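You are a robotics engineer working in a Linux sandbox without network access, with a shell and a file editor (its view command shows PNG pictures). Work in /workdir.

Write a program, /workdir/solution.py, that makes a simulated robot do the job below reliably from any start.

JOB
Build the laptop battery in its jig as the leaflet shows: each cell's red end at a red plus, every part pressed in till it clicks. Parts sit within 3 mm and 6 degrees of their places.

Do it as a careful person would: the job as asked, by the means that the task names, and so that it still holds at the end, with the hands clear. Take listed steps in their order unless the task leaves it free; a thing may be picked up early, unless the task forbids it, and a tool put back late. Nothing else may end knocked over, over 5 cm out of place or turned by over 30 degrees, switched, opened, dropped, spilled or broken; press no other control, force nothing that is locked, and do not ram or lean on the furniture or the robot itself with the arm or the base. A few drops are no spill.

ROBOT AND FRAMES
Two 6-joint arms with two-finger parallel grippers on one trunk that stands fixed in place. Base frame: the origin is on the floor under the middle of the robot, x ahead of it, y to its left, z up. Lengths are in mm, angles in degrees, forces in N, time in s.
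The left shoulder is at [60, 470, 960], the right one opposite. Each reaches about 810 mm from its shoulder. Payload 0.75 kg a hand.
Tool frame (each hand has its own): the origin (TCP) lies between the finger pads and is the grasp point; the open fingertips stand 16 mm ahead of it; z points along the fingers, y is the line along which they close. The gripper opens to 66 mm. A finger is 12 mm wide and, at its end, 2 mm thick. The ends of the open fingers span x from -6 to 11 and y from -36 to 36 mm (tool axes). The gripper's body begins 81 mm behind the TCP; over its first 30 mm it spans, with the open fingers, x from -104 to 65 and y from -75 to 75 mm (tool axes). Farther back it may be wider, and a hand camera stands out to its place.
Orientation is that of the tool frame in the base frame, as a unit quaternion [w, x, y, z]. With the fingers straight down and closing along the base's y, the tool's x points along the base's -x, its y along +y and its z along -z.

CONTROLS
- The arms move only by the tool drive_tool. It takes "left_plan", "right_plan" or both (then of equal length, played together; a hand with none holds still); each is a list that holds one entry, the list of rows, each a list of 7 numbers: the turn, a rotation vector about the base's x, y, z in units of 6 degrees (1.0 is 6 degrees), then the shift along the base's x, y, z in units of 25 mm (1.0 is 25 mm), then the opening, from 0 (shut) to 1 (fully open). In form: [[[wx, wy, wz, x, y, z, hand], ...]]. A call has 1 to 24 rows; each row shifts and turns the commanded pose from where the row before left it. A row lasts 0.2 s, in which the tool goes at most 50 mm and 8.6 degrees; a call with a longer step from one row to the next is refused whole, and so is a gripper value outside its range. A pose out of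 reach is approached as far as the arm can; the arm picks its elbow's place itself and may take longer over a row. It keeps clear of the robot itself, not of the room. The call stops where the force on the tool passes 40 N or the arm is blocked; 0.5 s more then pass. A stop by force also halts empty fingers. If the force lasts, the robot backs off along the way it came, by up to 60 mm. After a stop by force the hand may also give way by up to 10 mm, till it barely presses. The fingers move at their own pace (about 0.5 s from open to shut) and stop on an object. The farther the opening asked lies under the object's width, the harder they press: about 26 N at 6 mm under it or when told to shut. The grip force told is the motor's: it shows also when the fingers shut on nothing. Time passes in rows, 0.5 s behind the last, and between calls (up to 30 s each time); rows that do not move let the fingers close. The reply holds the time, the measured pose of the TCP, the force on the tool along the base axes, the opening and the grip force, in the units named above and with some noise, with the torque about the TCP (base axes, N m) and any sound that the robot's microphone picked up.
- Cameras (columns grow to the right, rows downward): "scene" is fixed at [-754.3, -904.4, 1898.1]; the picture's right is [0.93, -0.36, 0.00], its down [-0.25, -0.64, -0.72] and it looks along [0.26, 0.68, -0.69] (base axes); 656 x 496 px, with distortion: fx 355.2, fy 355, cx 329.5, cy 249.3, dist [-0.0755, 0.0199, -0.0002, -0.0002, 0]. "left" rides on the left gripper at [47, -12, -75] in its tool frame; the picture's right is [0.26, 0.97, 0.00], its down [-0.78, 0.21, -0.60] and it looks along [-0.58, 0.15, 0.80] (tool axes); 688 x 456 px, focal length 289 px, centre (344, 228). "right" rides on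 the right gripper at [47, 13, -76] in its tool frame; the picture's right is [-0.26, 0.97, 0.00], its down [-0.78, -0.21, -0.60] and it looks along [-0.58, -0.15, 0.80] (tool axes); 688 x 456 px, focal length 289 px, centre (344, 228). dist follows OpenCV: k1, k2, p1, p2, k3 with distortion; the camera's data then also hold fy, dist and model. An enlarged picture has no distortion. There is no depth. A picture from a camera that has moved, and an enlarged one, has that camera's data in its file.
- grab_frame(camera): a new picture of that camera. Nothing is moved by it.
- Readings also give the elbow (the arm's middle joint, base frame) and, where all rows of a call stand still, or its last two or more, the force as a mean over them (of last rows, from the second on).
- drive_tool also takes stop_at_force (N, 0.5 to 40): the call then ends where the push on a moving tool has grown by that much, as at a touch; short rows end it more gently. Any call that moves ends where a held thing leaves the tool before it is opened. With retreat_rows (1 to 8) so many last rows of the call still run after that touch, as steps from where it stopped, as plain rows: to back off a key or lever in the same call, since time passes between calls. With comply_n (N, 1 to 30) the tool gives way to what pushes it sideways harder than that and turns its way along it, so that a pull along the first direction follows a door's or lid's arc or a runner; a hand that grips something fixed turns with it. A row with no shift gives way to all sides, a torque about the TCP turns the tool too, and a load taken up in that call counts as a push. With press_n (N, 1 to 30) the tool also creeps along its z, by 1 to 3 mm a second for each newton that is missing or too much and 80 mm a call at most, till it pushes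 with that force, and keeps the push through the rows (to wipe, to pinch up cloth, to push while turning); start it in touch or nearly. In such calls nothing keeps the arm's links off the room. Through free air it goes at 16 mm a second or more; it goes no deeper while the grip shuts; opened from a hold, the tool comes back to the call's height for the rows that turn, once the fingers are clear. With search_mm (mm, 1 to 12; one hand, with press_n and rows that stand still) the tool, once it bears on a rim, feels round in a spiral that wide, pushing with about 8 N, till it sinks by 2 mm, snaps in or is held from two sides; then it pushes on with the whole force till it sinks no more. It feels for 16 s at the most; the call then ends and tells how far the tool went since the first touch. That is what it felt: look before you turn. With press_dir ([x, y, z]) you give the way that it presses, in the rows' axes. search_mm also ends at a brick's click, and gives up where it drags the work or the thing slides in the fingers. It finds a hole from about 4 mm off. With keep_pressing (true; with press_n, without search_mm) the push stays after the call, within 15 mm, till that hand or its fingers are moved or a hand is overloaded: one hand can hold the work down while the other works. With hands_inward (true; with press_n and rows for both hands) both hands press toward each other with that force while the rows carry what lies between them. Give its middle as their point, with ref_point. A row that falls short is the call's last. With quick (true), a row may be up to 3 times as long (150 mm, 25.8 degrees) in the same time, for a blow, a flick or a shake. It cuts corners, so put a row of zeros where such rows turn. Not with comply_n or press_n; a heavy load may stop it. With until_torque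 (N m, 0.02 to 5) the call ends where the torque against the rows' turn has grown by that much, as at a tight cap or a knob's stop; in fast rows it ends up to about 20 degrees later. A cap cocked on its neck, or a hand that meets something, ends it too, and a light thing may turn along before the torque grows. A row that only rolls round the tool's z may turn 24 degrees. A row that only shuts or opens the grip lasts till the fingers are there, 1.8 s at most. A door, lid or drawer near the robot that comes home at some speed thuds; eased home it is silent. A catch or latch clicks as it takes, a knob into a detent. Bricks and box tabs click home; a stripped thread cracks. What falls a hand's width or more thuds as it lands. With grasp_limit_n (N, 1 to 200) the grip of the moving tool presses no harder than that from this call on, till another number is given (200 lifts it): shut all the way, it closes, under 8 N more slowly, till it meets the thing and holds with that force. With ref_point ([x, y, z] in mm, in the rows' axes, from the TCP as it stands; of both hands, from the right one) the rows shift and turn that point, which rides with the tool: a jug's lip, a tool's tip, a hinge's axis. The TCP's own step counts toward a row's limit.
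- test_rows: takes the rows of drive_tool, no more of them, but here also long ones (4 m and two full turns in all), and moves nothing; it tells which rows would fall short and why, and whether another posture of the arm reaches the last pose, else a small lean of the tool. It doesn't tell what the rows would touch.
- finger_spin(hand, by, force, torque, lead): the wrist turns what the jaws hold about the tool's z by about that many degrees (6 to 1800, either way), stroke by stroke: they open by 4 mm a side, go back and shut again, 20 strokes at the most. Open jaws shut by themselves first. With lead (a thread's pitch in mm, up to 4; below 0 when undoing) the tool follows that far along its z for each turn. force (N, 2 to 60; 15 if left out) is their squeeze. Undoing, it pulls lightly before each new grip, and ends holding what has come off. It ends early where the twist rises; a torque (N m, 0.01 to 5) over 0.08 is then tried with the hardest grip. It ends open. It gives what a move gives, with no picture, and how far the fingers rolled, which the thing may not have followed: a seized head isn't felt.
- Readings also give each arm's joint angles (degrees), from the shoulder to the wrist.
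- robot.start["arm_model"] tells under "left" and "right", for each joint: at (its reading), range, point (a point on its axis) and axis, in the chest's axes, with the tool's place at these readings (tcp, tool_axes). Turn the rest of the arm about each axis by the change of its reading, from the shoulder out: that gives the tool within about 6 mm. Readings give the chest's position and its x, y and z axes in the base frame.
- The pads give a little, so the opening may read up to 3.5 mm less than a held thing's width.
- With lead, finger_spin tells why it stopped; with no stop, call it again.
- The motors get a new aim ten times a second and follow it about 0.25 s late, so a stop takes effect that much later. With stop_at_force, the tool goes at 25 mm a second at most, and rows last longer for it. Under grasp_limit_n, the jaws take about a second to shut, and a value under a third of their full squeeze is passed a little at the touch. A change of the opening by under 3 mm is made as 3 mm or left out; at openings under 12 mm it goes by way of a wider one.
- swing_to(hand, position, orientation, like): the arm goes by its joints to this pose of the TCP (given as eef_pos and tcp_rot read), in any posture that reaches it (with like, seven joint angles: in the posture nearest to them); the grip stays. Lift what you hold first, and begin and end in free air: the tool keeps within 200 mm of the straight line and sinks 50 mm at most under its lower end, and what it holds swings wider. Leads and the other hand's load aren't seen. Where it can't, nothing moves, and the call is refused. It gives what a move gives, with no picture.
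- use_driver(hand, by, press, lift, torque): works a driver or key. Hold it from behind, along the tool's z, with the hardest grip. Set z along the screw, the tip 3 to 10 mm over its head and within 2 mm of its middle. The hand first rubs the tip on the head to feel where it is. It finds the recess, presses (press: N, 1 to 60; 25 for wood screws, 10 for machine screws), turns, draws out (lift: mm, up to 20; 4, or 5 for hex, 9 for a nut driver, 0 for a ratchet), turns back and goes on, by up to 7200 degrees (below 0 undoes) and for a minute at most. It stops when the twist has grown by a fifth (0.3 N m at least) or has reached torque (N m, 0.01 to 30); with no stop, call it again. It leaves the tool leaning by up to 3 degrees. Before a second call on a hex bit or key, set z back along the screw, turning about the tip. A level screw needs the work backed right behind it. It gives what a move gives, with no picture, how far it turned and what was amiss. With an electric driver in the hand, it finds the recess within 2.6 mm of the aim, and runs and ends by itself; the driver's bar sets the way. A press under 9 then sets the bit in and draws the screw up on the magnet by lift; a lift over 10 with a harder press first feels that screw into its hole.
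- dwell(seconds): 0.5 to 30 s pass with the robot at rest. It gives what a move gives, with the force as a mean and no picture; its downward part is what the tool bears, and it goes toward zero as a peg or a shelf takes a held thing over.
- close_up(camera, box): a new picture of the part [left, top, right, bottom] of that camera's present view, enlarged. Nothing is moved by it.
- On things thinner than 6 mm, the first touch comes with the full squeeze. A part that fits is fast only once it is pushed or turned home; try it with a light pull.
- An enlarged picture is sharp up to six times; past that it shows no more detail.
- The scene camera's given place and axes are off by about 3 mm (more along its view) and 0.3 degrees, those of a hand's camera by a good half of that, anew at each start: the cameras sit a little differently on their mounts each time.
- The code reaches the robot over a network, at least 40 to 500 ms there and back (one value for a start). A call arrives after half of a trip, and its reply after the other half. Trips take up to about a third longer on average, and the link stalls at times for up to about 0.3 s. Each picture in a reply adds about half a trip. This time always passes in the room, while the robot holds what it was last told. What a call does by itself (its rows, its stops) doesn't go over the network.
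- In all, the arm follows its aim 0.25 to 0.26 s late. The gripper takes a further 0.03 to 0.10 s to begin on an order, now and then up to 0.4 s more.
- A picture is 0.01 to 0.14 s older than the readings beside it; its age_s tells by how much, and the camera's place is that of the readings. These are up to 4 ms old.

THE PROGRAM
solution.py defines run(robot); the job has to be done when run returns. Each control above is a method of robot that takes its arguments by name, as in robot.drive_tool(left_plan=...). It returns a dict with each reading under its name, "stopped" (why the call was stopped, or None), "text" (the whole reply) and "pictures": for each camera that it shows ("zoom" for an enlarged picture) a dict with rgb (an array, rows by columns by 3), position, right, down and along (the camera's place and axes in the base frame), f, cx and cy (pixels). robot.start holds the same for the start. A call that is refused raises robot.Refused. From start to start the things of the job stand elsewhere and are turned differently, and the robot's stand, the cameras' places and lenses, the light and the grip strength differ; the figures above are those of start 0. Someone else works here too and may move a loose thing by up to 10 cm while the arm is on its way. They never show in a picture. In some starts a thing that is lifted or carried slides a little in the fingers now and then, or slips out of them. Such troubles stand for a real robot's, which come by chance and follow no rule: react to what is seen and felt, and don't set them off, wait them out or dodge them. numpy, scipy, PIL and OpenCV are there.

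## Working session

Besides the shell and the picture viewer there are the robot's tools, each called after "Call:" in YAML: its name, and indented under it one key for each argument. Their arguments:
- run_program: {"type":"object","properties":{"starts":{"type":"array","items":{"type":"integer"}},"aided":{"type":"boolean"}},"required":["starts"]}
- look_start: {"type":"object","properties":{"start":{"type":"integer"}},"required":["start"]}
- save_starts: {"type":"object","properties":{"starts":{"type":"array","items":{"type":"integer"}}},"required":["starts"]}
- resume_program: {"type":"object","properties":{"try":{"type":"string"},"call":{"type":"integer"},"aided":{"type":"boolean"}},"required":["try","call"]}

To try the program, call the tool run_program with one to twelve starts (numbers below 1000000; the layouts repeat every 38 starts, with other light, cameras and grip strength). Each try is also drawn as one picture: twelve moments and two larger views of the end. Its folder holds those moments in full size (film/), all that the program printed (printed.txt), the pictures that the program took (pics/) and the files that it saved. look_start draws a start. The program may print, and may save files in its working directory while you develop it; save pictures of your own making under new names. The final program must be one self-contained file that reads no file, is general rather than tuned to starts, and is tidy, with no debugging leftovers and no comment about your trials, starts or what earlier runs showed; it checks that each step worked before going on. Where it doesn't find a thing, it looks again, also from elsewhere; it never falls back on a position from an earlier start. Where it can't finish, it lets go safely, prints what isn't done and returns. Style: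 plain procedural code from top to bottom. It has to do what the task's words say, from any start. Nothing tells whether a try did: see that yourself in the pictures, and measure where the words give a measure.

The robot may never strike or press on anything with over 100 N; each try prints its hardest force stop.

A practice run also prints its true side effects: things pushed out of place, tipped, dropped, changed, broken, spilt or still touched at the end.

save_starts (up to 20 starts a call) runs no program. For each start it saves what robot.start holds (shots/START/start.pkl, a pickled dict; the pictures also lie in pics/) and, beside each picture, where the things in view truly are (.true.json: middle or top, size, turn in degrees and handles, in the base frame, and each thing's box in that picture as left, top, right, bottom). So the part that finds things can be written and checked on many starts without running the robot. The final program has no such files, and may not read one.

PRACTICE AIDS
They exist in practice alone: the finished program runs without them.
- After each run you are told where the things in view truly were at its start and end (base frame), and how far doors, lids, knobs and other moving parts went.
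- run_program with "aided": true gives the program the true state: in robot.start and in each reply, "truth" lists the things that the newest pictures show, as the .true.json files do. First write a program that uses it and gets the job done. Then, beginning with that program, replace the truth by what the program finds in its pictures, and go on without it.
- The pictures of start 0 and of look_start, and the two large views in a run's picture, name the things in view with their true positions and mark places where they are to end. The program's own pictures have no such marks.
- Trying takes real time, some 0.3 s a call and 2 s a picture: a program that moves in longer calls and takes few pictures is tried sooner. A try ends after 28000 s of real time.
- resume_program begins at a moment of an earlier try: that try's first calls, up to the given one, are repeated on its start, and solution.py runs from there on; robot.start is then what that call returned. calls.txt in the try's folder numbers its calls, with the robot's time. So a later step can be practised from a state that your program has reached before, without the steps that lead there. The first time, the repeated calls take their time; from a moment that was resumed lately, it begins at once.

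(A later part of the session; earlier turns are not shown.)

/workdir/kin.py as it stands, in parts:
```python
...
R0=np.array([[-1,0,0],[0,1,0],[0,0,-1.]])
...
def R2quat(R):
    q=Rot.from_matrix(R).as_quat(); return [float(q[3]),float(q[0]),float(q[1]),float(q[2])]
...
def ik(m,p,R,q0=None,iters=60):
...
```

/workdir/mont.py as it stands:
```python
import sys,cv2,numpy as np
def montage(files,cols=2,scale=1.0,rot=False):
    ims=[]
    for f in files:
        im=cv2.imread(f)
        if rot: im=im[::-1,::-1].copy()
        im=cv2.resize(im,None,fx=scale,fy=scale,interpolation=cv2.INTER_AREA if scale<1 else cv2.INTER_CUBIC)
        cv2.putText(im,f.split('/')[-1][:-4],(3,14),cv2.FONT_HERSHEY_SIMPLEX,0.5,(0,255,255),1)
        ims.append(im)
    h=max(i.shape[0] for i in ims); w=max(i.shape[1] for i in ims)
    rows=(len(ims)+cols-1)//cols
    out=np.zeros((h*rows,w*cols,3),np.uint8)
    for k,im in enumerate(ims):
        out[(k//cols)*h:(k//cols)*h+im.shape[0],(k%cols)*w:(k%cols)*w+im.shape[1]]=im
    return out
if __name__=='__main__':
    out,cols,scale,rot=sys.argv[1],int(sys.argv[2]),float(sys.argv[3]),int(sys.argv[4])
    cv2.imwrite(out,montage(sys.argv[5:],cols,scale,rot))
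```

Call:
run_program:
  starts: [0]
  aided: true

```text
start 0: the program ran to its end; ended at 42 s after 49 calls; force stops 0; side effects: none; picture: runs/005_start0/film.png
truly, at the start (base frame, mm): controller board middle [382.0, -237.0, 750.0], turned -52.0 degrees; battery connector middle [366.0, -97.0, 753.0], turned 149.0 degrees; contact plate middle [428.0, -103.0, 757.0], turned -90.0 degrees; contact plate middle [428.0, -153.0, 757.0], turned -90.0 degrees; battery cell middle [470.0, 493.0, 749.0], turned 149.0 degrees; battery cell middle [468.0, 342.0, 757.0], turned 90.0 degrees; battery cell middle [521.0, 438.0, 749.0], turned 3.0 degrees; battery cell middle [366.0, 264.0, 757.0], turned 84.0 degrees; battery cell middle [468.0, 252.0, 757.0], turned -90.0 degrees; battery cell middle [573.0, 235.0, 757.0], turned 22.0 degrees; battery lid middle [596.0, -113.0, 755.0], turned -95.0 degrees; battery shell middle [477.0, 72.0, 758.0], turned -90.0 degrees; battery parts board middle [513.0, 72.0, 748.0], turned -90.0 degrees
truly, at the end (base frame, mm): controller board middle [382.0, -237.0, 750.0], turned -52.0 degrees; battery connector middle [366.0, -97.0, 753.0], turned 149.0 degrees; contact plate middle [428.0, -103.0, 757.0], turned -90.0 degrees; contact plate middle [428.0, -153.0, 757.0], turned -90.0 degrees; battery cell middle [470.0, 493.0, 749.0], turned 149.0 degrees; battery cell middle [468.0, 342.0, 757.0], turned 90.0 degrees; battery cell middle [521.0, 438.0, 749.0], turned 3.0 degrees; battery cell middle [366.0, 264.0, 757.0], turned 84.0 degrees; battery cell middle [468.0, 252.0, 757.0], turned -90.0 degrees; battery cell middle [573.0, 235.0, 757.0], turned 22.0 degrees; battery lid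 middle [596.0, -113.0, 755.0], turned -95.0 degrees; battery shell middle [477.0, 72.0, 758.0], turned -90.0 degrees; battery leaflet middle [829.0, 34.0, 873.0], turned -97.0 degrees; battery parts board middle [513.0, 72.0, 748.0], turned -90.0 degrees
, 934.7] [-1.15  0.92 -0.11] [1.2, 0.5, 0.7] None
[0, 1, 0] 20.4 [398.5, -100.5, 934.8] [-1.26  1.03 -0.11] [-5.7, -5.5, -1.7] None
[0, 1, 0] 21.2 [398.6, -99.4, 937.7] [-1.15  1.03 -0.11] [-8.0, -9.7, -3.0] None
[0, 1, 0] 22.1 [398.5, -97.5, 938.3] [-1.15  0.92 -0.11] [-9.3, -10.1, -2.4] None
[0, 1, 0] 23.0 [399.2, -94.6, 937.4] [-1.15  0.92 -0.11] [-8.7, -9.7, -2.2] None
[0, -1, 0] 23.8 [399.2, -94.6, 937.3] [-1.15  0.92 -0.11] [-4.5, -4.8, 0.3] None
[0, -1, 0] 24.7 [399.4, -94.4, 937.3] [-1.15  0.92 -0.11] [3.5, 4.3, 1.2] None
[0, -1, 0] 25.5 [398.9, -95.4, 934.6] [-1.26  1.03 -0.11] [7.7, 7.9, 1.8] None
[0, -1, 0] 26.4 [397.3, -96.7, 932.0] [-1.6   1.26 -0.11] [8.8, 10.9, 0.5] None
[0, -1, 0] 27.2 [397.5, -99.5, 930.1] [-1.72  1.37 -0.11] [9.5, 11.7, 0.4] None
30[0, 0, 1] 28.0 [395.7, -101.5, 955.2] [-2.18  1.83 -0.11] [-0.6, -0.3, -4.4] None
dwell 29.7 [395.6, -101.7, 955.6] [-2.18  1.83 -0.11] [-1.3, -0.5, -3.7] None
30[0, 0, -1] 30.5 [397.7, -99.4, 938.5] [-1.15  0.8   0.  ] [5.4, 6.0, 2.0] None
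dwell 32.1 [397.5, -100.0, 936.8] [-1.15  0.92  0.  ] [5.6, 7.4, 1.8] None
30[-1, 0, 0] 33.0 [369.9, -101.6, 932.5] [-1.49  1.15  0.23] [7.9, 10.7, 0.7] None
dwell 34.6 [369.4, -102.0, 932.2] [-1.6   1.26  0.11] [7.9, 9.9, 1.1] None
30[1, 0, 0] 35.5 [396.3, -104.6, 938.0] [-1.15  0.92 -0.34] [-8.5, -8.9, -1.1] None
dwell 37.1 [396.6, -104.4, 938.0] [-1.15  1.03 -0.34] [-10.0, -9.0, -1.7] None
30[0, -1, 0] 38.0 [399.2, -130.9, 931.8] [-1.49  1.37 -0.23] [10.0, 9.4, 0.3] None
dwell 39.6 [398.7, -131.4, 931.7] [-1.49  1.37 -0.23] [9.3, 8.6, -0.3] None
30[0, 1, 0] 40.5 [396.7, -104.2, 938.3] [-1.15  1.03  0.23] [-8.6, -9.2, -2.3] None
dwell 42.1 [396.9, -103.4, 937.6] [-1.15  1.03  0.23] [-9.5, -10.2, -1.8] None
time_s: 42.1
left_eef_pos: [647.7, 154.3, 973.7]
left_tcp_rot: [0.489, 0.184, 0.846, -0.107]
left_contact_force: [-9.4, 6.9, 1.6]
left_mean force: [-9.38, 6.37, 0.74]
left_moment: [0.06, 0.1, 0.07]
left_width: 65.9
left_grip_force: 0.1
left_joint angles: [29.5, 33.0, 0.0, 77.5, -23.9, 10.3, 25.9]
left_elbow: [246.0, 365.1, 1179.0]
right_eef_pos: [396.9, -103.4, 937.6]
right_tcp_rot: [-0.009, -0.002, 1.0, -0.01]
right_contact_force: [-9.5, -10.2, -1.8]
right_mean force: [-8.9, -9.91, -2.31]
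right_moment: [0.04, -0.1, 0.09]
right_width: 65.9
right_grip_force: 0.0
right_joint angles: [47.4, 31.4, 0.0, 67.8, 0.0, 82.3, 47.2]
right_elbow: [200.0, -318.2, 1184.9]
chest position: [0.1, 0.1, 960.2]
chest axes: [[1.0, 0.0, 0.0], [0.0, 1.0, 0.0], [0.0, 0.0, 1.0]]
```

```bash
cd /workdir; head -20 runs/005_start0/printed.txt; python3 mont.py /tmp/m.png 3 0.8 1 $(ls runs/005_start0/pics/*.png | grep -v 000_)
```

```text
swing 5.2 [401.4, -102.3, 946.2] [-0.46  0.34 -0.69] [2.0, 2.0, 4.0] None
zero 6.1 [401.2, -102.2, 945.3] [-0.34  0.34 -0.57] [1.1, 1.0, 2.8] None
zero 6.9 [401.2, -102.2, 945.3] [-0.34  0.34 -0.57] [0.9, 2.0, 3.1] None
zero 7.8 [401.2, -102.2, 945.3] [-0.34  0.34 -0.57] [0.6, 1.7, 3.5] None
[0, 0, 1] 8.6 [400.6, -102.6, 945.1] [-0.57  0.34 -0.57] [-2.7, -2.7, 0.7] None
[0, 0, 1] 9.4 [399.4, -103.2, 945.1] [-0.92  0.69 -0.46] [-6.2, -6.2, -0.7] None
[0, 0, -1] 10.3 [399.8, -102.8, 945.1] [-0.69  0.57 -0.46] [-2.3, -1.6, 2.0] None
[0, 0, -1] 11.1 [400.9, -102.0, 945.2] [-0.46  0.34 -0.46] [1.3, 0.7, 2.7] None
[0, 0, -1] 12.0 [401.0, -101.5, 943.5] [-0.34  0.34 -0.46] [1.8, 2.0, 4.0] None
[1, 0, 0] 12.8 [401.2, -101.6, 941.5] [-0.57  0.46 -0.46] [-1.6, -1.8, 2.7] None
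[1, 0, 0] 13.7 [400.5, -101.9, 938.8] [-0.92  0.69 -0.34] [-7.3, -7.6, -1.5] None
[1, 0, 0] 14.5 [400.8, -101.8, 938.0] [-1.03  0.8  -0.11] [-9.2, -9.1, -2.5] None
[1, 0, 0] 15.3 [403.0, -102.1, 938.4] [-1.03  0.8  -0.11] [-9.3, -9.1, -2.6] None
[-1, 0, 0] 16.2 [403.0, -102.2, 938.5] [-1.03  0.8  -0.11] [-7.1, -7.4, -1.4] None
[-1, 0, 0] 17.0 [403.1, -102.0, 938.5] [-1.03  0.8  -0.11] [1.3, 0.9, 1.3] None
[-1, 0, 0] 17.9 [403.0, -102.2, 936.9] [-0.92  0.8  -0.11] [6.0, 5.8, 1.6] None
[-1, 0, 0] 18.7 [401.5, -101.7, 935.6] [-1.15  0.92 -0.11] [8.1, 7.5, 2.0] None
[0, 1, 0] 19.5 [400.2, -101.4, 934.7] [-1.15  0.92 -0.11] [1.2, 0.5, 0.7] None
[0, 1, 0] 20.4 [398.5, -100.5, 934.8] [-1.26  1.03 -0.11] [-5.7, -5.5, -1.7] None
[0, 1, 0] 21.2 [398.6, -99.4, 937.7] [-1.15  1.03 -0.11] [-8.0, -9.7, -3.0] None
```

View /tmp/m.png

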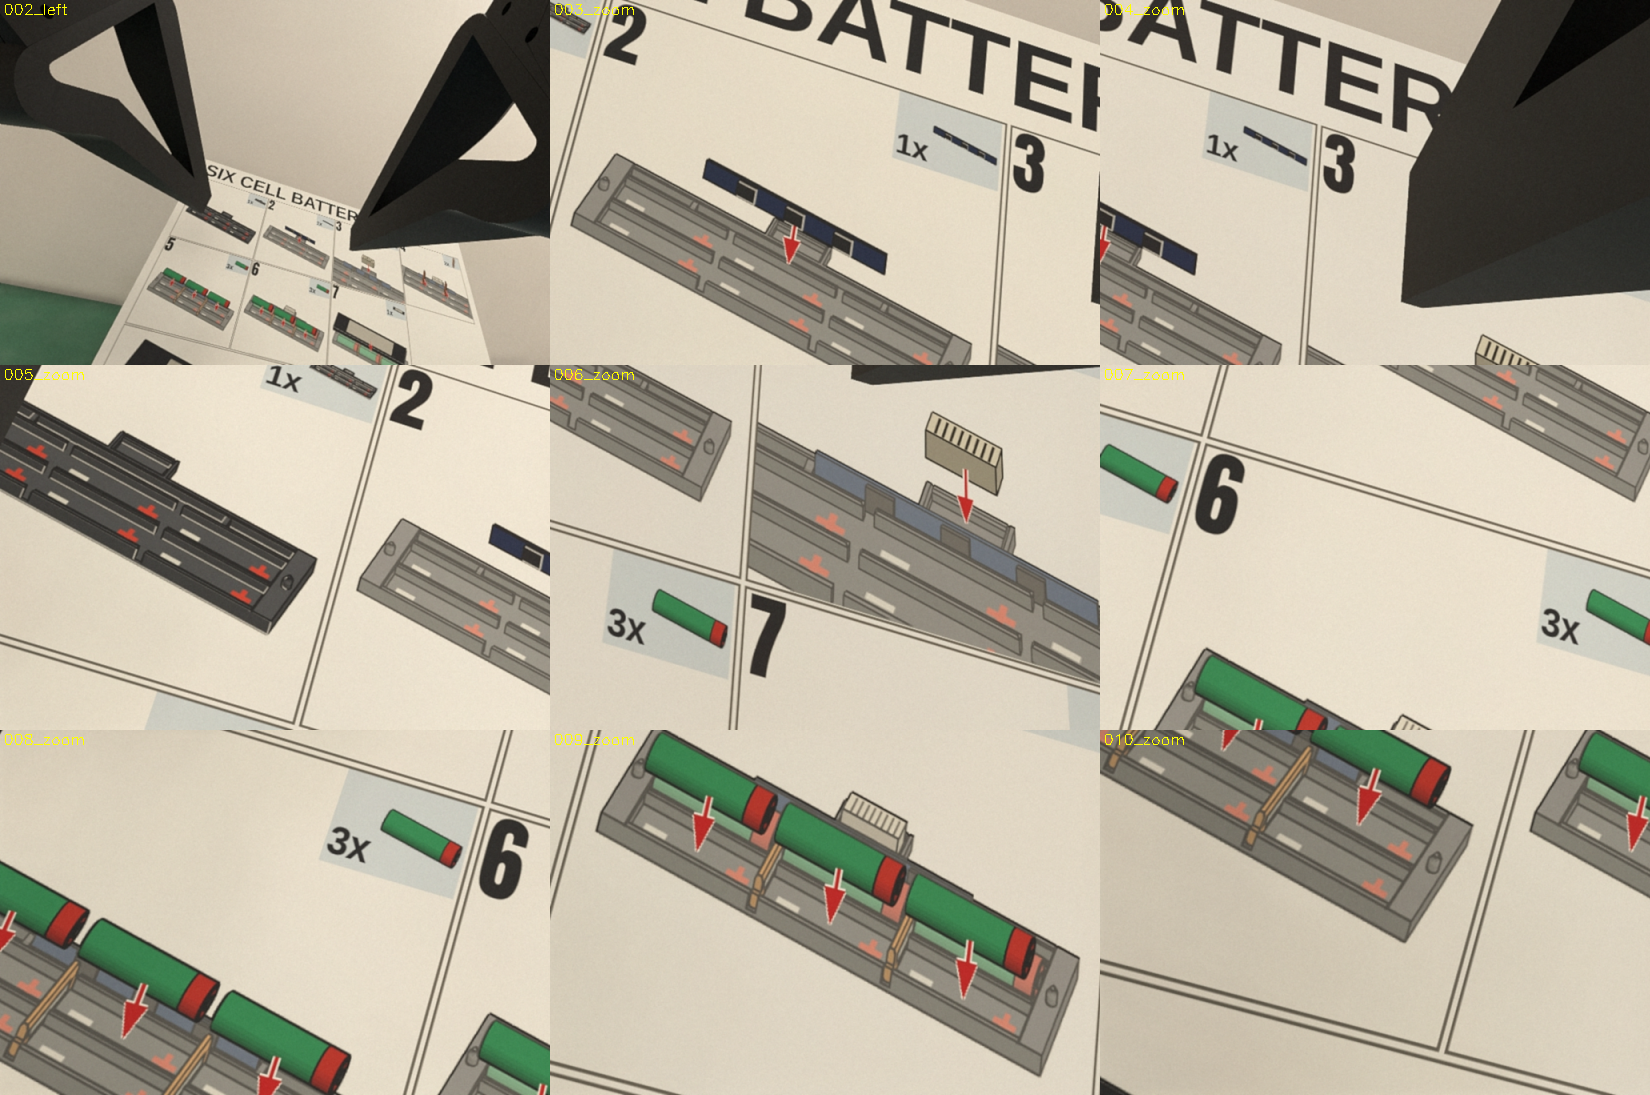

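```bash
cd /workdir; cat kin.py > solution.py; cat >> solution.py <<'EOF'
import time
def proj(p,X):
    d=np.array(X)-p['position']
    return np.array([p['cx']+p['f']*(d@p['right'])/(d@p['along']),p['cy']+p['f']*(d@p['down'])/(d@p['along'])])
def run(robot):
    s=robot.start
    O=np.array([368,22,748.])
    def view(h,X,yaw,pitch,dist,zooms=(3,)):
        sg=1 if h=='left' else -1
        Rt=Rot.from_euler('yz',[-pitch,yaw],degrees=True).as_matrix()@R0
        cam=np.array([47,-12*sg,-76.])
        d=np.array([-0.22,0.058*sg,0.97])*dist
        pos=O+X-Rt@(cam+d)
        q,e=ik(s['arm_model'][h],pos,Rt)
        if e>1 or pos[2]<785: print('skip',h,X,yaw,pitch,pos,e); return
        try: r=robot.swing_to(hand=h,position=(pos+[0,0,8]).tolist(),orientation=R2quat(Rt),like=q.tolist())
        except robot.Refused as e:
            print('refused',e); return
        robot.dwell(seconds=0.6)
        r=robot.grab_frame(camera=h)
        for z in zooms:
            w=344/z;hh=228/z
            cy=max(hh,100)
            robot.close_up(camera=h,box=[344-w,cy-hh,344+w,cy+hh])
        print('view',h,X,yaw,pitch,dist)
    robot.swing_to(hand='left',position=[300,400,1000],orientation=R2quat(R0))
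    t=time.time()
    view('right',np.array([0,0,10]),0,0,260,(2.2,))
    view('right',np.array([10,0,10]),0,-10,140)
    view('right',np.array([0,-95,10]),0,-10,140)
    view('right',np.array([10,0,10]),0,30,150)
    view('right',np.array([0,-95,10]),0,35,150)
    view('right',np.array([0,-95,10]),90,30,150)
    view('right',np.array([10,0,10]),90,25,150)
    view('right',np.array([10,0,10]),150,5,150)
    view('right',np.array([-40,-200,10]),0,0,160)
    view('right',np.array([-40,-200,10]),70,35,160)
    view('right',np.array([45,-200,10]),0,0,160)
    view('right',np.array([45,-200,10]),70,35,160)
    view('right',np.array([300-368,-71-22,2]),0,-10,170,(2.2,))
    view('right',np.array([300-368,-71-22,2]),-90,20,150,(3,))
    view('right',np.array([289-368,-345-22,2]),0,0,140,(4,))
    view('right',np.array([289-368,-345-22,2]),100,10,140,(4,))
    view('right',np.array([289-368,-345-22,2]),-150,10,140,(4,))
    robot.swing_to(hand='right',position=[300,-400,1000],orientation=R2quat(R0))
    view('left',np.array([0,95,10]),0,-10,140)
    view('left',np.array([0,95,10]),-90,30,150)
    view('left',np.array([0,225,10]),0,0,250,(2.2,))
    view('left',np.array([-50,180,10]),-45,20,140)
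    view('left',np.array([124,100,10]),-20,25,170)
    print(time.time()-t)
EOF
```

```text
(no output)
```

Call:
run_program:
  starts: [7]
  aided: true

```text
start 7: the program ran to its end; ended at 102 s after 82 calls; force stops 0; side effects: none; picture: runs/006_start7/film.png
truly, at the start (base frame, mm): controller board middle [300.0, -71.0, 750.0], turned 83.0 degrees; battery connector middle [289.0, -345.0, 745.0], turned -67.0 degrees; contact plate middle [328.0, -153.0, 757.0], turned -90.0 degrees; contact plate middle [328.0, -203.0, 757.0], turned -90.0 degrees; battery cell middle [285.0, 327.0, 757.0], turned -90.0 degrees; battery cell middle [368.0, 292.0, 757.0], turned 90.0 degrees; battery cell middle [418.0, 292.0, 757.0], turned -90.0 degrees; battery cell middle [269.0, 166.0, 757.0], turned -58.0 degrees; battery cell middle [368.0, 202.0, 757.0], turned -90.0 degrees; battery cell middle [418.0, 202.0, 757.0], turned -90.0 degrees; battery lid middle [492.0, 36.0, 755.0], turned -100.0 degrees; battery shell middle [377.0, 22.0, 758.0], turned -90.0 degrees; battery parts board middle [413.0, 22.0, 748.0], turned -90.0 degrees
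truly, at the end (base frame, mm): controller board middle [300.0, -71.0, 750.0], turned 83.0 degrees; battery connector middle [289.0, -345.0, 745.0], turned -67.0 degrees; contact plate middle [328.0, -153.0, 757.0], turned -90.0 degrees; contact plate middle [328.0, -203.0, 757.0], turned -90.0 degrees; battery cell middle [285.0, 327.0, 757.0], turned -90.0 degrees; battery cell middle [368.0, 292.0, 757.0], turned 90.0 degrees; battery cell middle [418.0, 292.0, 757.0], turned -90.0 degrees; battery cell middle [368.0, 202.0, 757.0], turned -90.0 degrees; battery cell middle [418.0, 202.0, 757.0], turned -90.0 degrees; battery lid middle [492.0, 36.0, 755.0], turned -100.0 degrees; battery parts board middle [413.0, 22.0, 748.0], turned -90.0 degrees; battery shell middle [377.0, 22.0, 758.0], turned -90.0 degrees; battery leaflet middle [760.0, 19.0, 873.0], turned -92.0 degrees
view right [ 0  0 10] 0 0 260
skip right [10  0 10] 0 -10 [404.33804662  18.12       814.07840315] 14.48337375911441
view right [  0 -95  10] 0 -10 140
view right [10  0 10] 0 30 150
view right [  0 -95  10] 0 35 150
view right [  0 -95  10] 90 30 150
view right [10  0 10] 90 25 150
view right [10  0 10] 150 5 150
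view right [ -40 -200   10] 0 0 160
view right [ -40 -200   10] 70 35 160
view right [  45 -200   10] 0 0 160
view right [  45 -200   10] 70 35 160
view right [-68 -93   2] 0 -10 170
view right [-68 -93   2] -90 20 150
view right [ -79 -367    2] 0 0 140
view right [ -79 -367    2] 100 10 140
skip right [ -79 -367    2] -150 10 [ 282.23647703 -344.42468372  811.70460411] 15.810097790573922
view left [ 0 95 10] 0 -10 140
view left [ 0 95 10] -90 30 150
view left [  0 225  10] 0 0 250
view left [-50 180  10] -45 20 140
view left [124 100  10] -20 25 170
70.28014469146729
```

```bash
cd /workdir; ls runs/006_start7/pics/*zoom.png | xargs -n1 basename | tr '\n' ' '; python3 mont.py /tmp/m.png 2 1 0 $(ls runs/006_start7/pics/*zoom.png | head -6); python3 mont.py /tmp/m2.png 2 1 0 $(ls runs/006_start7/pics/*zoom.png | head -12 | tail -6)
```

```text
006_zoom.png 010_zoom.png 015_zoom.png 020_zoom.png 025_zoom.png 029_zoom.png 034_zoom.png 039_zoom.png 044_zoom.png 049_zoom.png 054_zoom.png 059_zoom.png 064_zoom.png 069_zoom.png 074_zoom.png 080_zoom.png 085_zoom.png 090_zoom.png 095_zoom.png 099_zoom.png 
```

View /tmp/m.png

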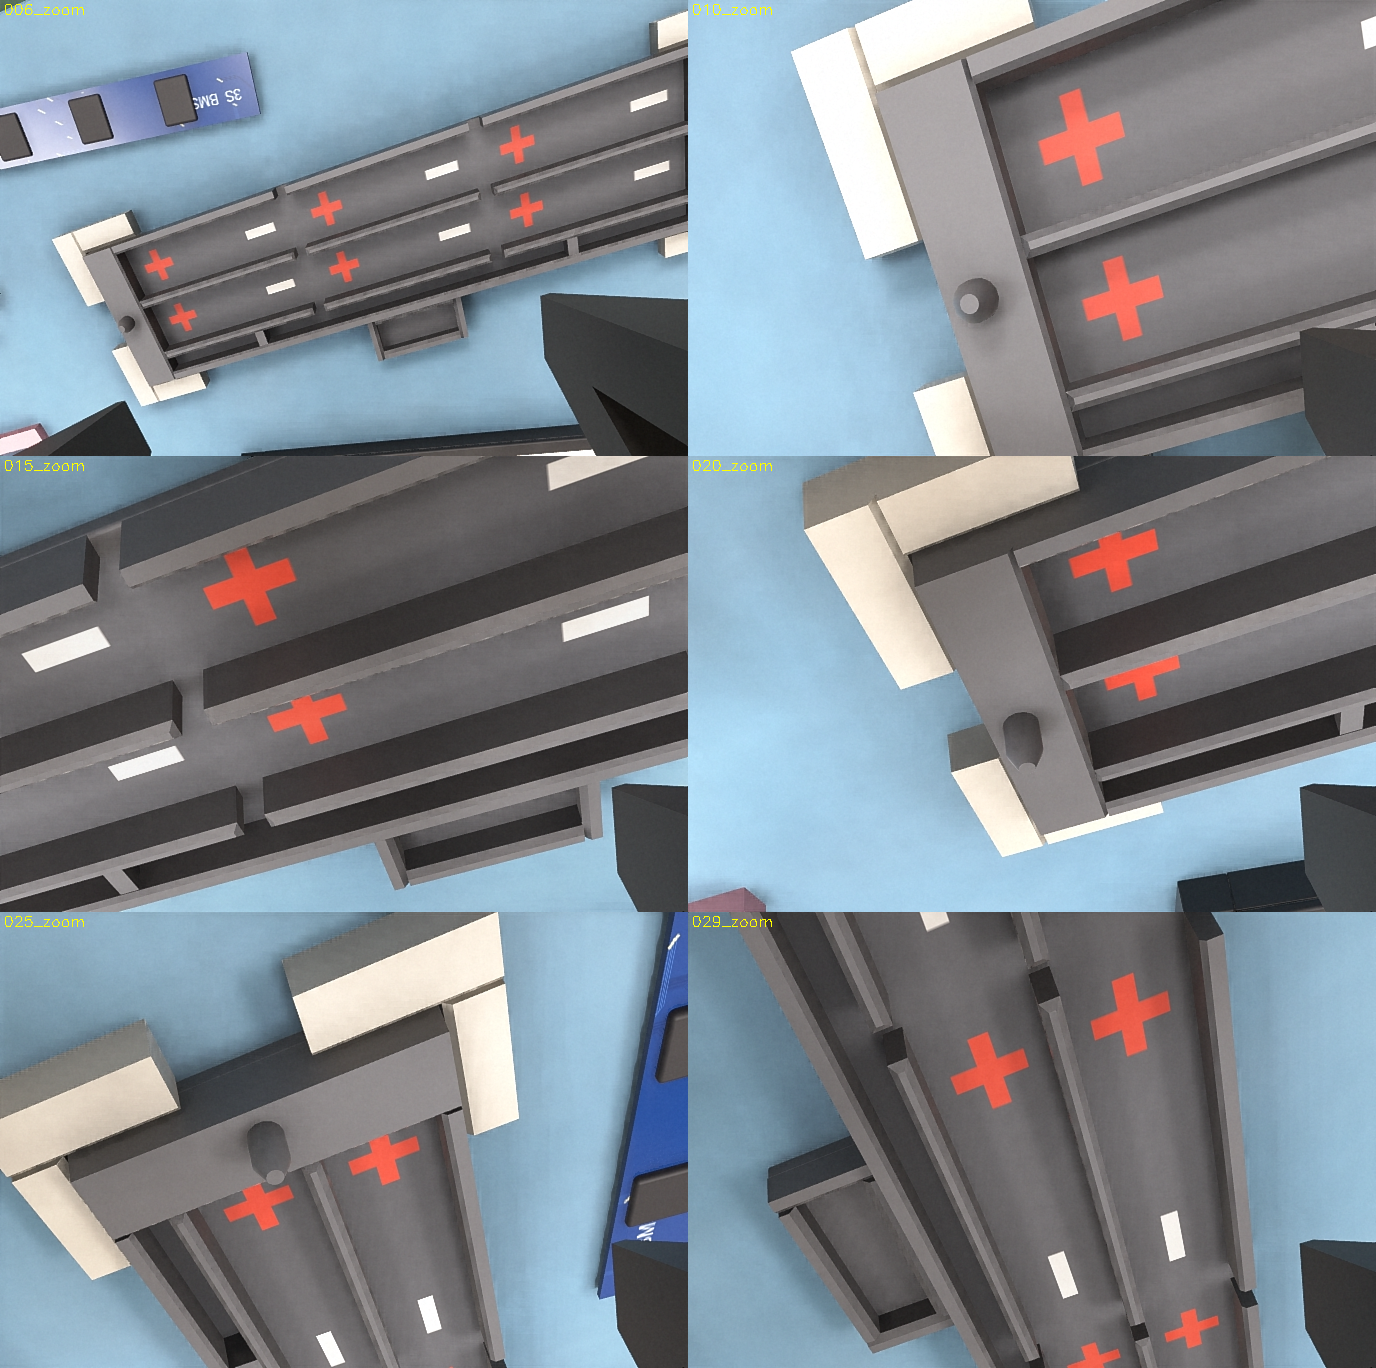

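View /tmp/m2.png

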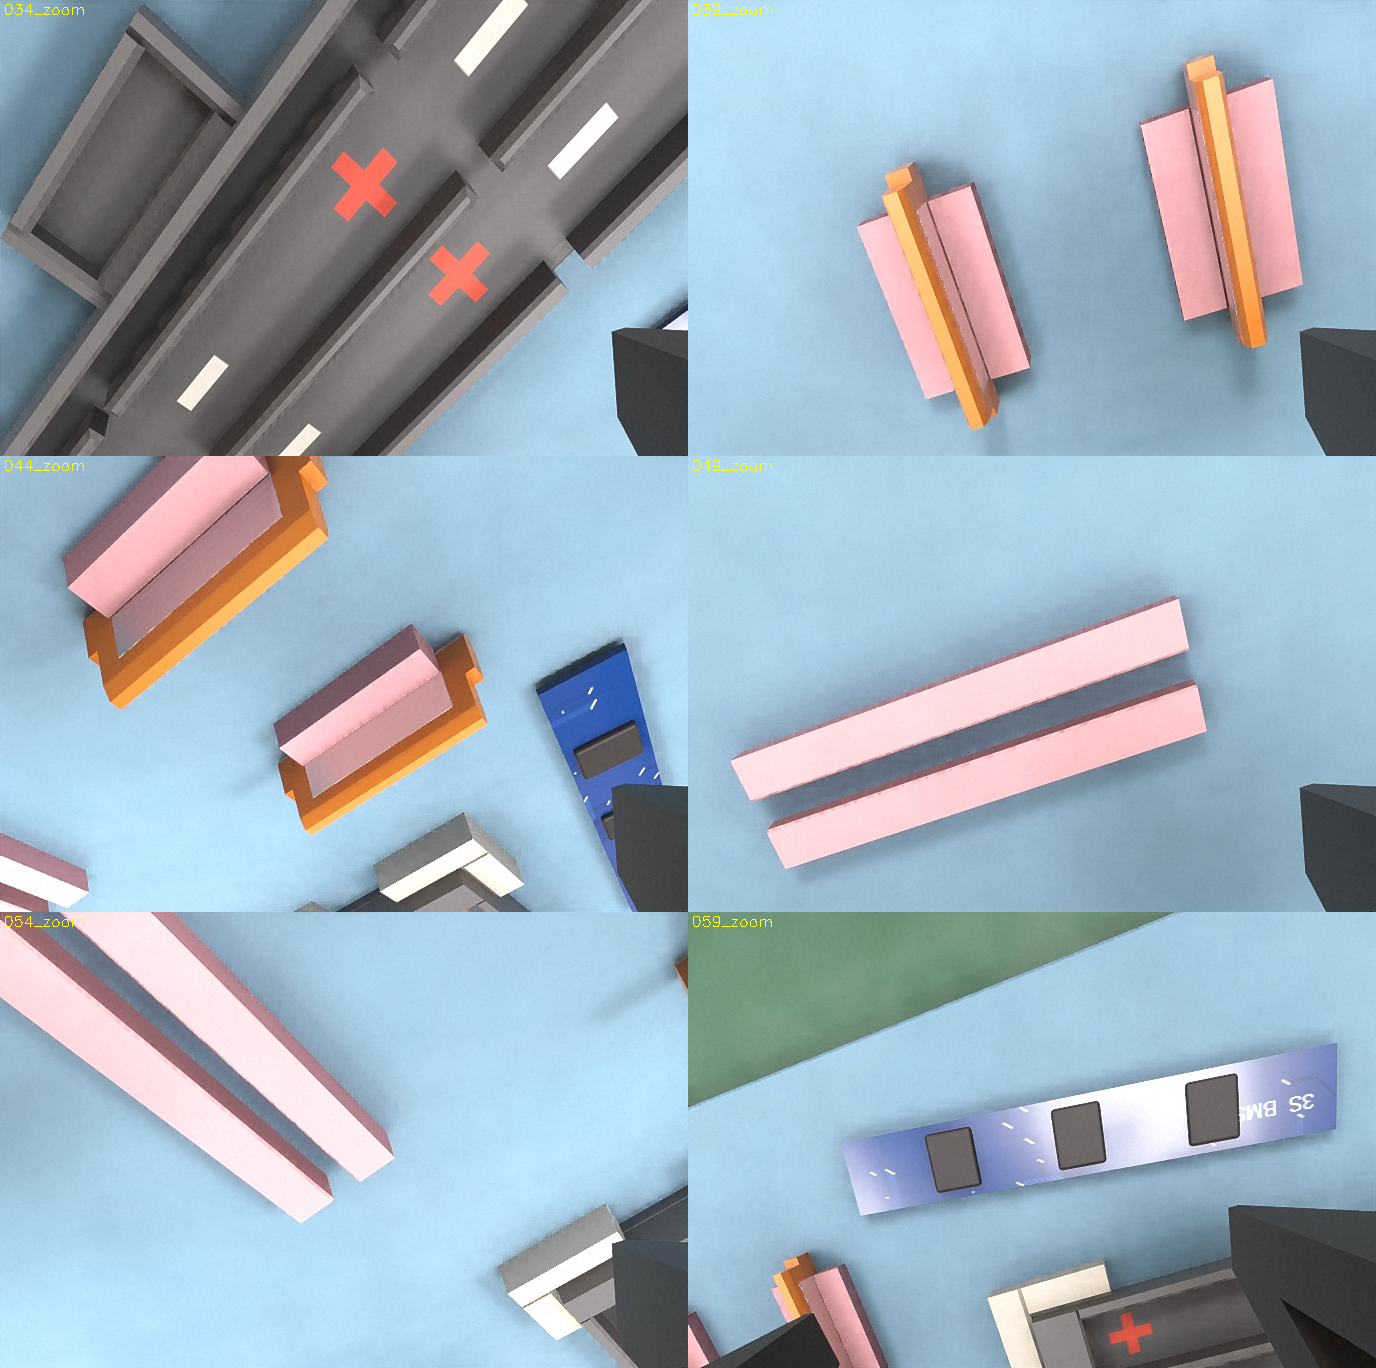

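```bash
cd /workdir; python3 mont.py /tmp/m.png 2 1 0 $(ls runs/006_start7/pics/*zoom.png | tail -8 | grep -v 080)  runs/006_start7/pics/089_left.png; ls runs/006_start7/pics/*t.png | xargs -n1 basename | tr '\n' ' '
```

```text
000_left.png 000_right.png 004_right.png 009_right.png 014_right.png 019_right.png 024_right.png 028_right.png 033_right.png 038_right.png 043_right.png 048_right.png 053_right.png 058_right.png 063_right.png 068_right.png 073_right.png 079_left.png 084_left.png 089_left.png 094_left.png 098_left.png 
```

View /tmp/m.png

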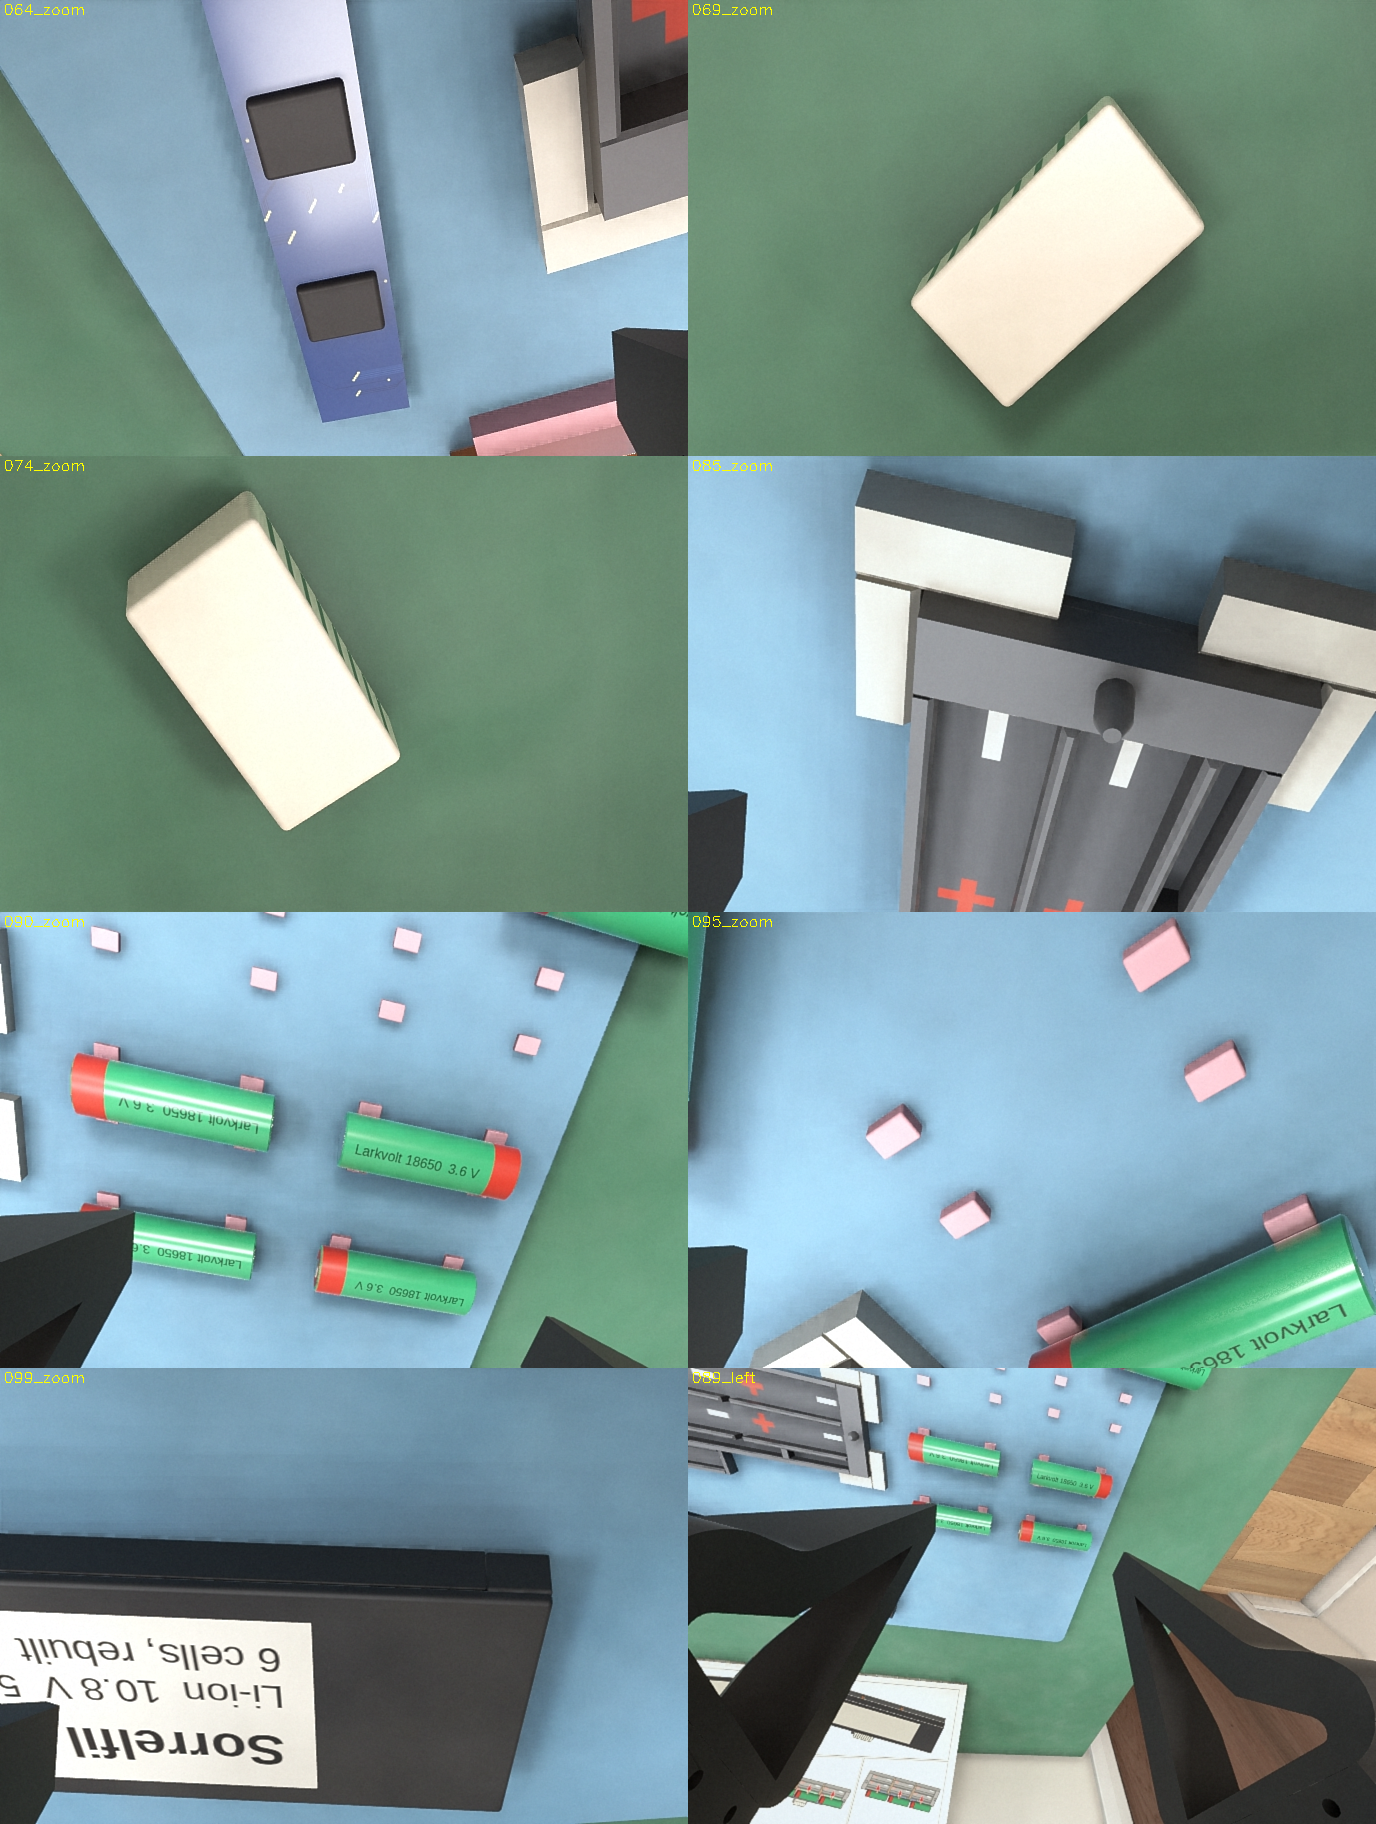

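```bash
cd /workdir; cat > dev.py <<'EOF'
import json,glob,os,cv2,numpy as np
from kin import *
def load(f):
    f=f[:-4] if f.endswith('.png') else f
    d=json.load(open(f+'.json'))
    d={k:(np.array(v) if isinstance(v,list) else v) for k,v in d.items()}
    d['rgb']=cv2.imread(f+'.png')[:,:,::-1].copy(); d['name']=os.path.basename(f)
    U,_,V=np.linalg.svd(np.array([d['right'],d['down'],d['along']]).T); d['R']=U@V; d['p']=d['position'].copy()
    return d
def proj(c,X,R=None,p=None):
    R=c['R'] if R is None else R; p=c['p'] if p is None else p
    d=(np.asarray(X,float)-p)@R
    return np.stack([c['cx']+c['f']*d[...,0]/d[...,2],c['cy']+c['f']*d[...,1]/d[...,2]],-1)
def ray(c,uv):
    uv=np.asarray(uv,float)
    return np.stack([(uv[...,0]-c['cx'])/c['f'],(uv[...,1]-c['cy'])/c['f'],np.ones(uv.shape[:-1])],-1)@c['R'].T
def back(c,uv,z):
    d=ray(c,uv); return c['p']+d*((z-c['p'][2])/d[...,2])[...,None]
def blobs(mask,amin=6):
    n,lab,st,ce=cv2.connectedComponentsWithStats(mask.astype(np.uint8))
    h,w=mask.shape
    return [(ce[i],st[i,4]) for i in range(1,n) if st[i,4]>=amin and st[i,0]>0 and st[i,1]>0 and st[i,0]+st[i,2]<w and st[i,1]+st[i,3]<h]
EOF
python3 -c "
from dev import *
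O=np.array([368,22,748.])
for n in ['006_zoom','004_right','010_zoom','034_zoom','029_zoom','079_left','080_zoom','090_zoom']:
    c=load('runs/006_start7/pics/'+n); c['p']-=O
    im=c['rgb'].astype(int); r,g,b=im[...,0],im[...,1],im[...,2]
    print(n,c['f'],c['cx'],c['cy'],c['p'])
    for nm,m,z in (('red',(r>1.6*g)&(r>1.6*b)&(r>150),2),('white',(im.min(2)>200)&(np.ptp(im,axis=2)<30),2),('pink',(r>g+12)&(b>g)&(r>190)&(r<1.5*g),4)):
        print('  ',nm,[(back(c,ce,z)[:2].round(1).tolist(),int(a*((np.linalg.norm(back(c,ce,z)-c['p'])/c['f'])**2))) for ce,a in blobs(m,15)][:14])
"
```

```text
006_zoom 635.3 344.0 501.5 [-60.6  16.2 260.2]
   red [([-17.1, 60.4], 104), ([-13.7, -10.8], 86), ([5.3, 61.6], 95), ([-10.4, -81.4], 80), ([8.6, -9.8], 78), ([11.8, -80.5], 73)]
   white [([-56.6, -33.5], 4), ([-19.1, 104.8], 72), ([-57.1, -39.1], 5), ([-69.2, -99.4], 3), ([-64.5, -95.3], 3), ([-15.8, 33.2], 53), ([3.2, 106.2], 63), ([-27.2, -97.2], 230), ([-12.4, -37.7], 46), ([6.5, 34.4], 47), ([-17.0, -113.9], 298), ([9.8, -36.8], 41), ([31.6, -112.3], 241), ([41.6, -95.0], 160)]
   pink []
004_right 288.8 344.0 228.0 [-60.6  16.2 260.1]
   red [([-5.9, 175.1], 512), ([-17.3, 60.2], 109), ([-14.0, -11.0], 92), ([5.1, 61.4], 97), ([46.9, 178.7], 399), ([-31.4, -171.3], 180), ([-10.6, -81.4], 81), ([8.4, -10.0], 78), ([-28.2, -222.2], 270), ([11.6, -80.5], 72), ([733.1, 253.7], 153), ([767.6, 314.1], 191), ([741.9, 115.5], 138), ([775.9, 170.2], 161)]
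   white [([-19.3, 104.2], 67), ([-62.2, -127.0], 223), ([23.7, 135.9], 532), ([-16.0, 33.1], 50), ([2.9, 105.7], 58), ([-27.5, -97.3], 216), ([-12.6, -37.9], 43), ([6.2, 34.3], 45), ([-17.3, -114.0], 290), ([9.4, -36.7], 39), ([31.6, -112.5], 231), ([41.1, -94.9], 157), ([50.0, -211.5], 738), ([133.0, 24.7], 4673)]
   pink [([-17.6, 169.4], 35), ([-31.9, -156.8], 349), ([-29.6, -205.6], 383), ([48.6, -204.4], 535), ([61.0, -226.3], 58)]
010_zoom 866.3 344.0 611.9 [-11.3 -87.2 138.4]
   red [([-18.4, -90.2], 89), ([3.5, -88.9], 75)]
   white [([-25.8, -121.2], 349)]
   pink []
034_zoom 866.3 344.0 611.9 [ 46.5 -35.1 149.1]
   red [([11.2, -15.1], 83), ([-10.4, -16.3], 69)]
   white [([-8.8, -43.0], 53), ([8.5, 28.9], 36)]
   pink []
029_zoom 866.3 344.0 611.9 [ -1.2 -98.5 126.9]
   red [([-12.3, -22.8], 84), ([9.5, -20.9], 78), ([-15.7, 47.4], 47)]
   white [([-14.4, 20.6], 31), ([7.4, 22.9], 29)]
   pink []
079_left 288.8 344.0 228.0 [-10.1  92.  149.2]
   red [([-17.7, 44.1], 97), ([9.3, -30.5], 187), ([5.6, 45.5], 87), ([-6.2, 158.8], 248), ([46.1, 159.5], 178), ([37.5, 253.2], 163)]
   white [([-16.0, 15.4], 113), ([-47.8, 153.6], 78), ([-49.6, 201.3], 85), ([-19.2, 90.0], 63), ([-51.1, 242.1], 94), ([7.0, 16.9], 86), ([3.4, 91.0], 48), ([19.3, 123.6], 238), ([34.3, 104.6], 34), ([138.5, 57.1], 2586), ([150.5, 71.3], 9)]
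   pink [([-68.4, 237.7], 14), ([-16.9, 153.3], 33), ([-19.2, 200.0], 30), ([-20.9, 239.7], 36), ([-23.0, 284.4], 38), ([0.1, 238.7], 12), ([-1.8, 283.9], 13), ([29.3, 200.8], 18), ([27.9, 240.1], 31), ([25.3, 283.5], 42)]
080_zoom 866.3 344.0 611.9 [-10.1  92.  149.2]
   red [([-10.9, 151.7], 0)]
   white [([-19.2, 90.3], 61), ([3.5, 91.2], 48), ([-5.4, 150.8], 1)]
   pink []
090_zoom 635.3 344.0 501.5 [-57.7 213.3 248.3]
   red [([-9.5, 143.3], 147), ([1.1, 143.4], 129), ([-12.7, 294.4], 229), ([38.0, 146.2], 22), ([40.6, 241.2], 189)]
   white [([-47.3, 146.9], 83), ([-70.6, 237.6], 73), ([-49.5, 196.0], 70), ([-72.2, 285.6], 49), ([-53.4, 236.6], 5), ([-4.8, 162.3], 51), ([-8.9, 182.8], 68), ([42.4, 185.5], 50), ([46.7, 169.5], 21)]
   pink [([-49.0, 144.3], 3), ([-70.4, 237.3], 74), ([-47.7, 151.2], 2), ([-45.3, 148.5], 7), ([-49.6, 196.3], 69), ([-72.5, 284.7], 70), ([-51.5, 238.1], 64), ([-53.7, 285.3], 60), ([-16.9, 148.9], 47), ([-19.8, 197.4], 29), ([-22.2, 239.0], 21), ([4.8, 149.1], 3), ([-24.7, 285.8], 18), ([32.5, 151.7], 33)]
```

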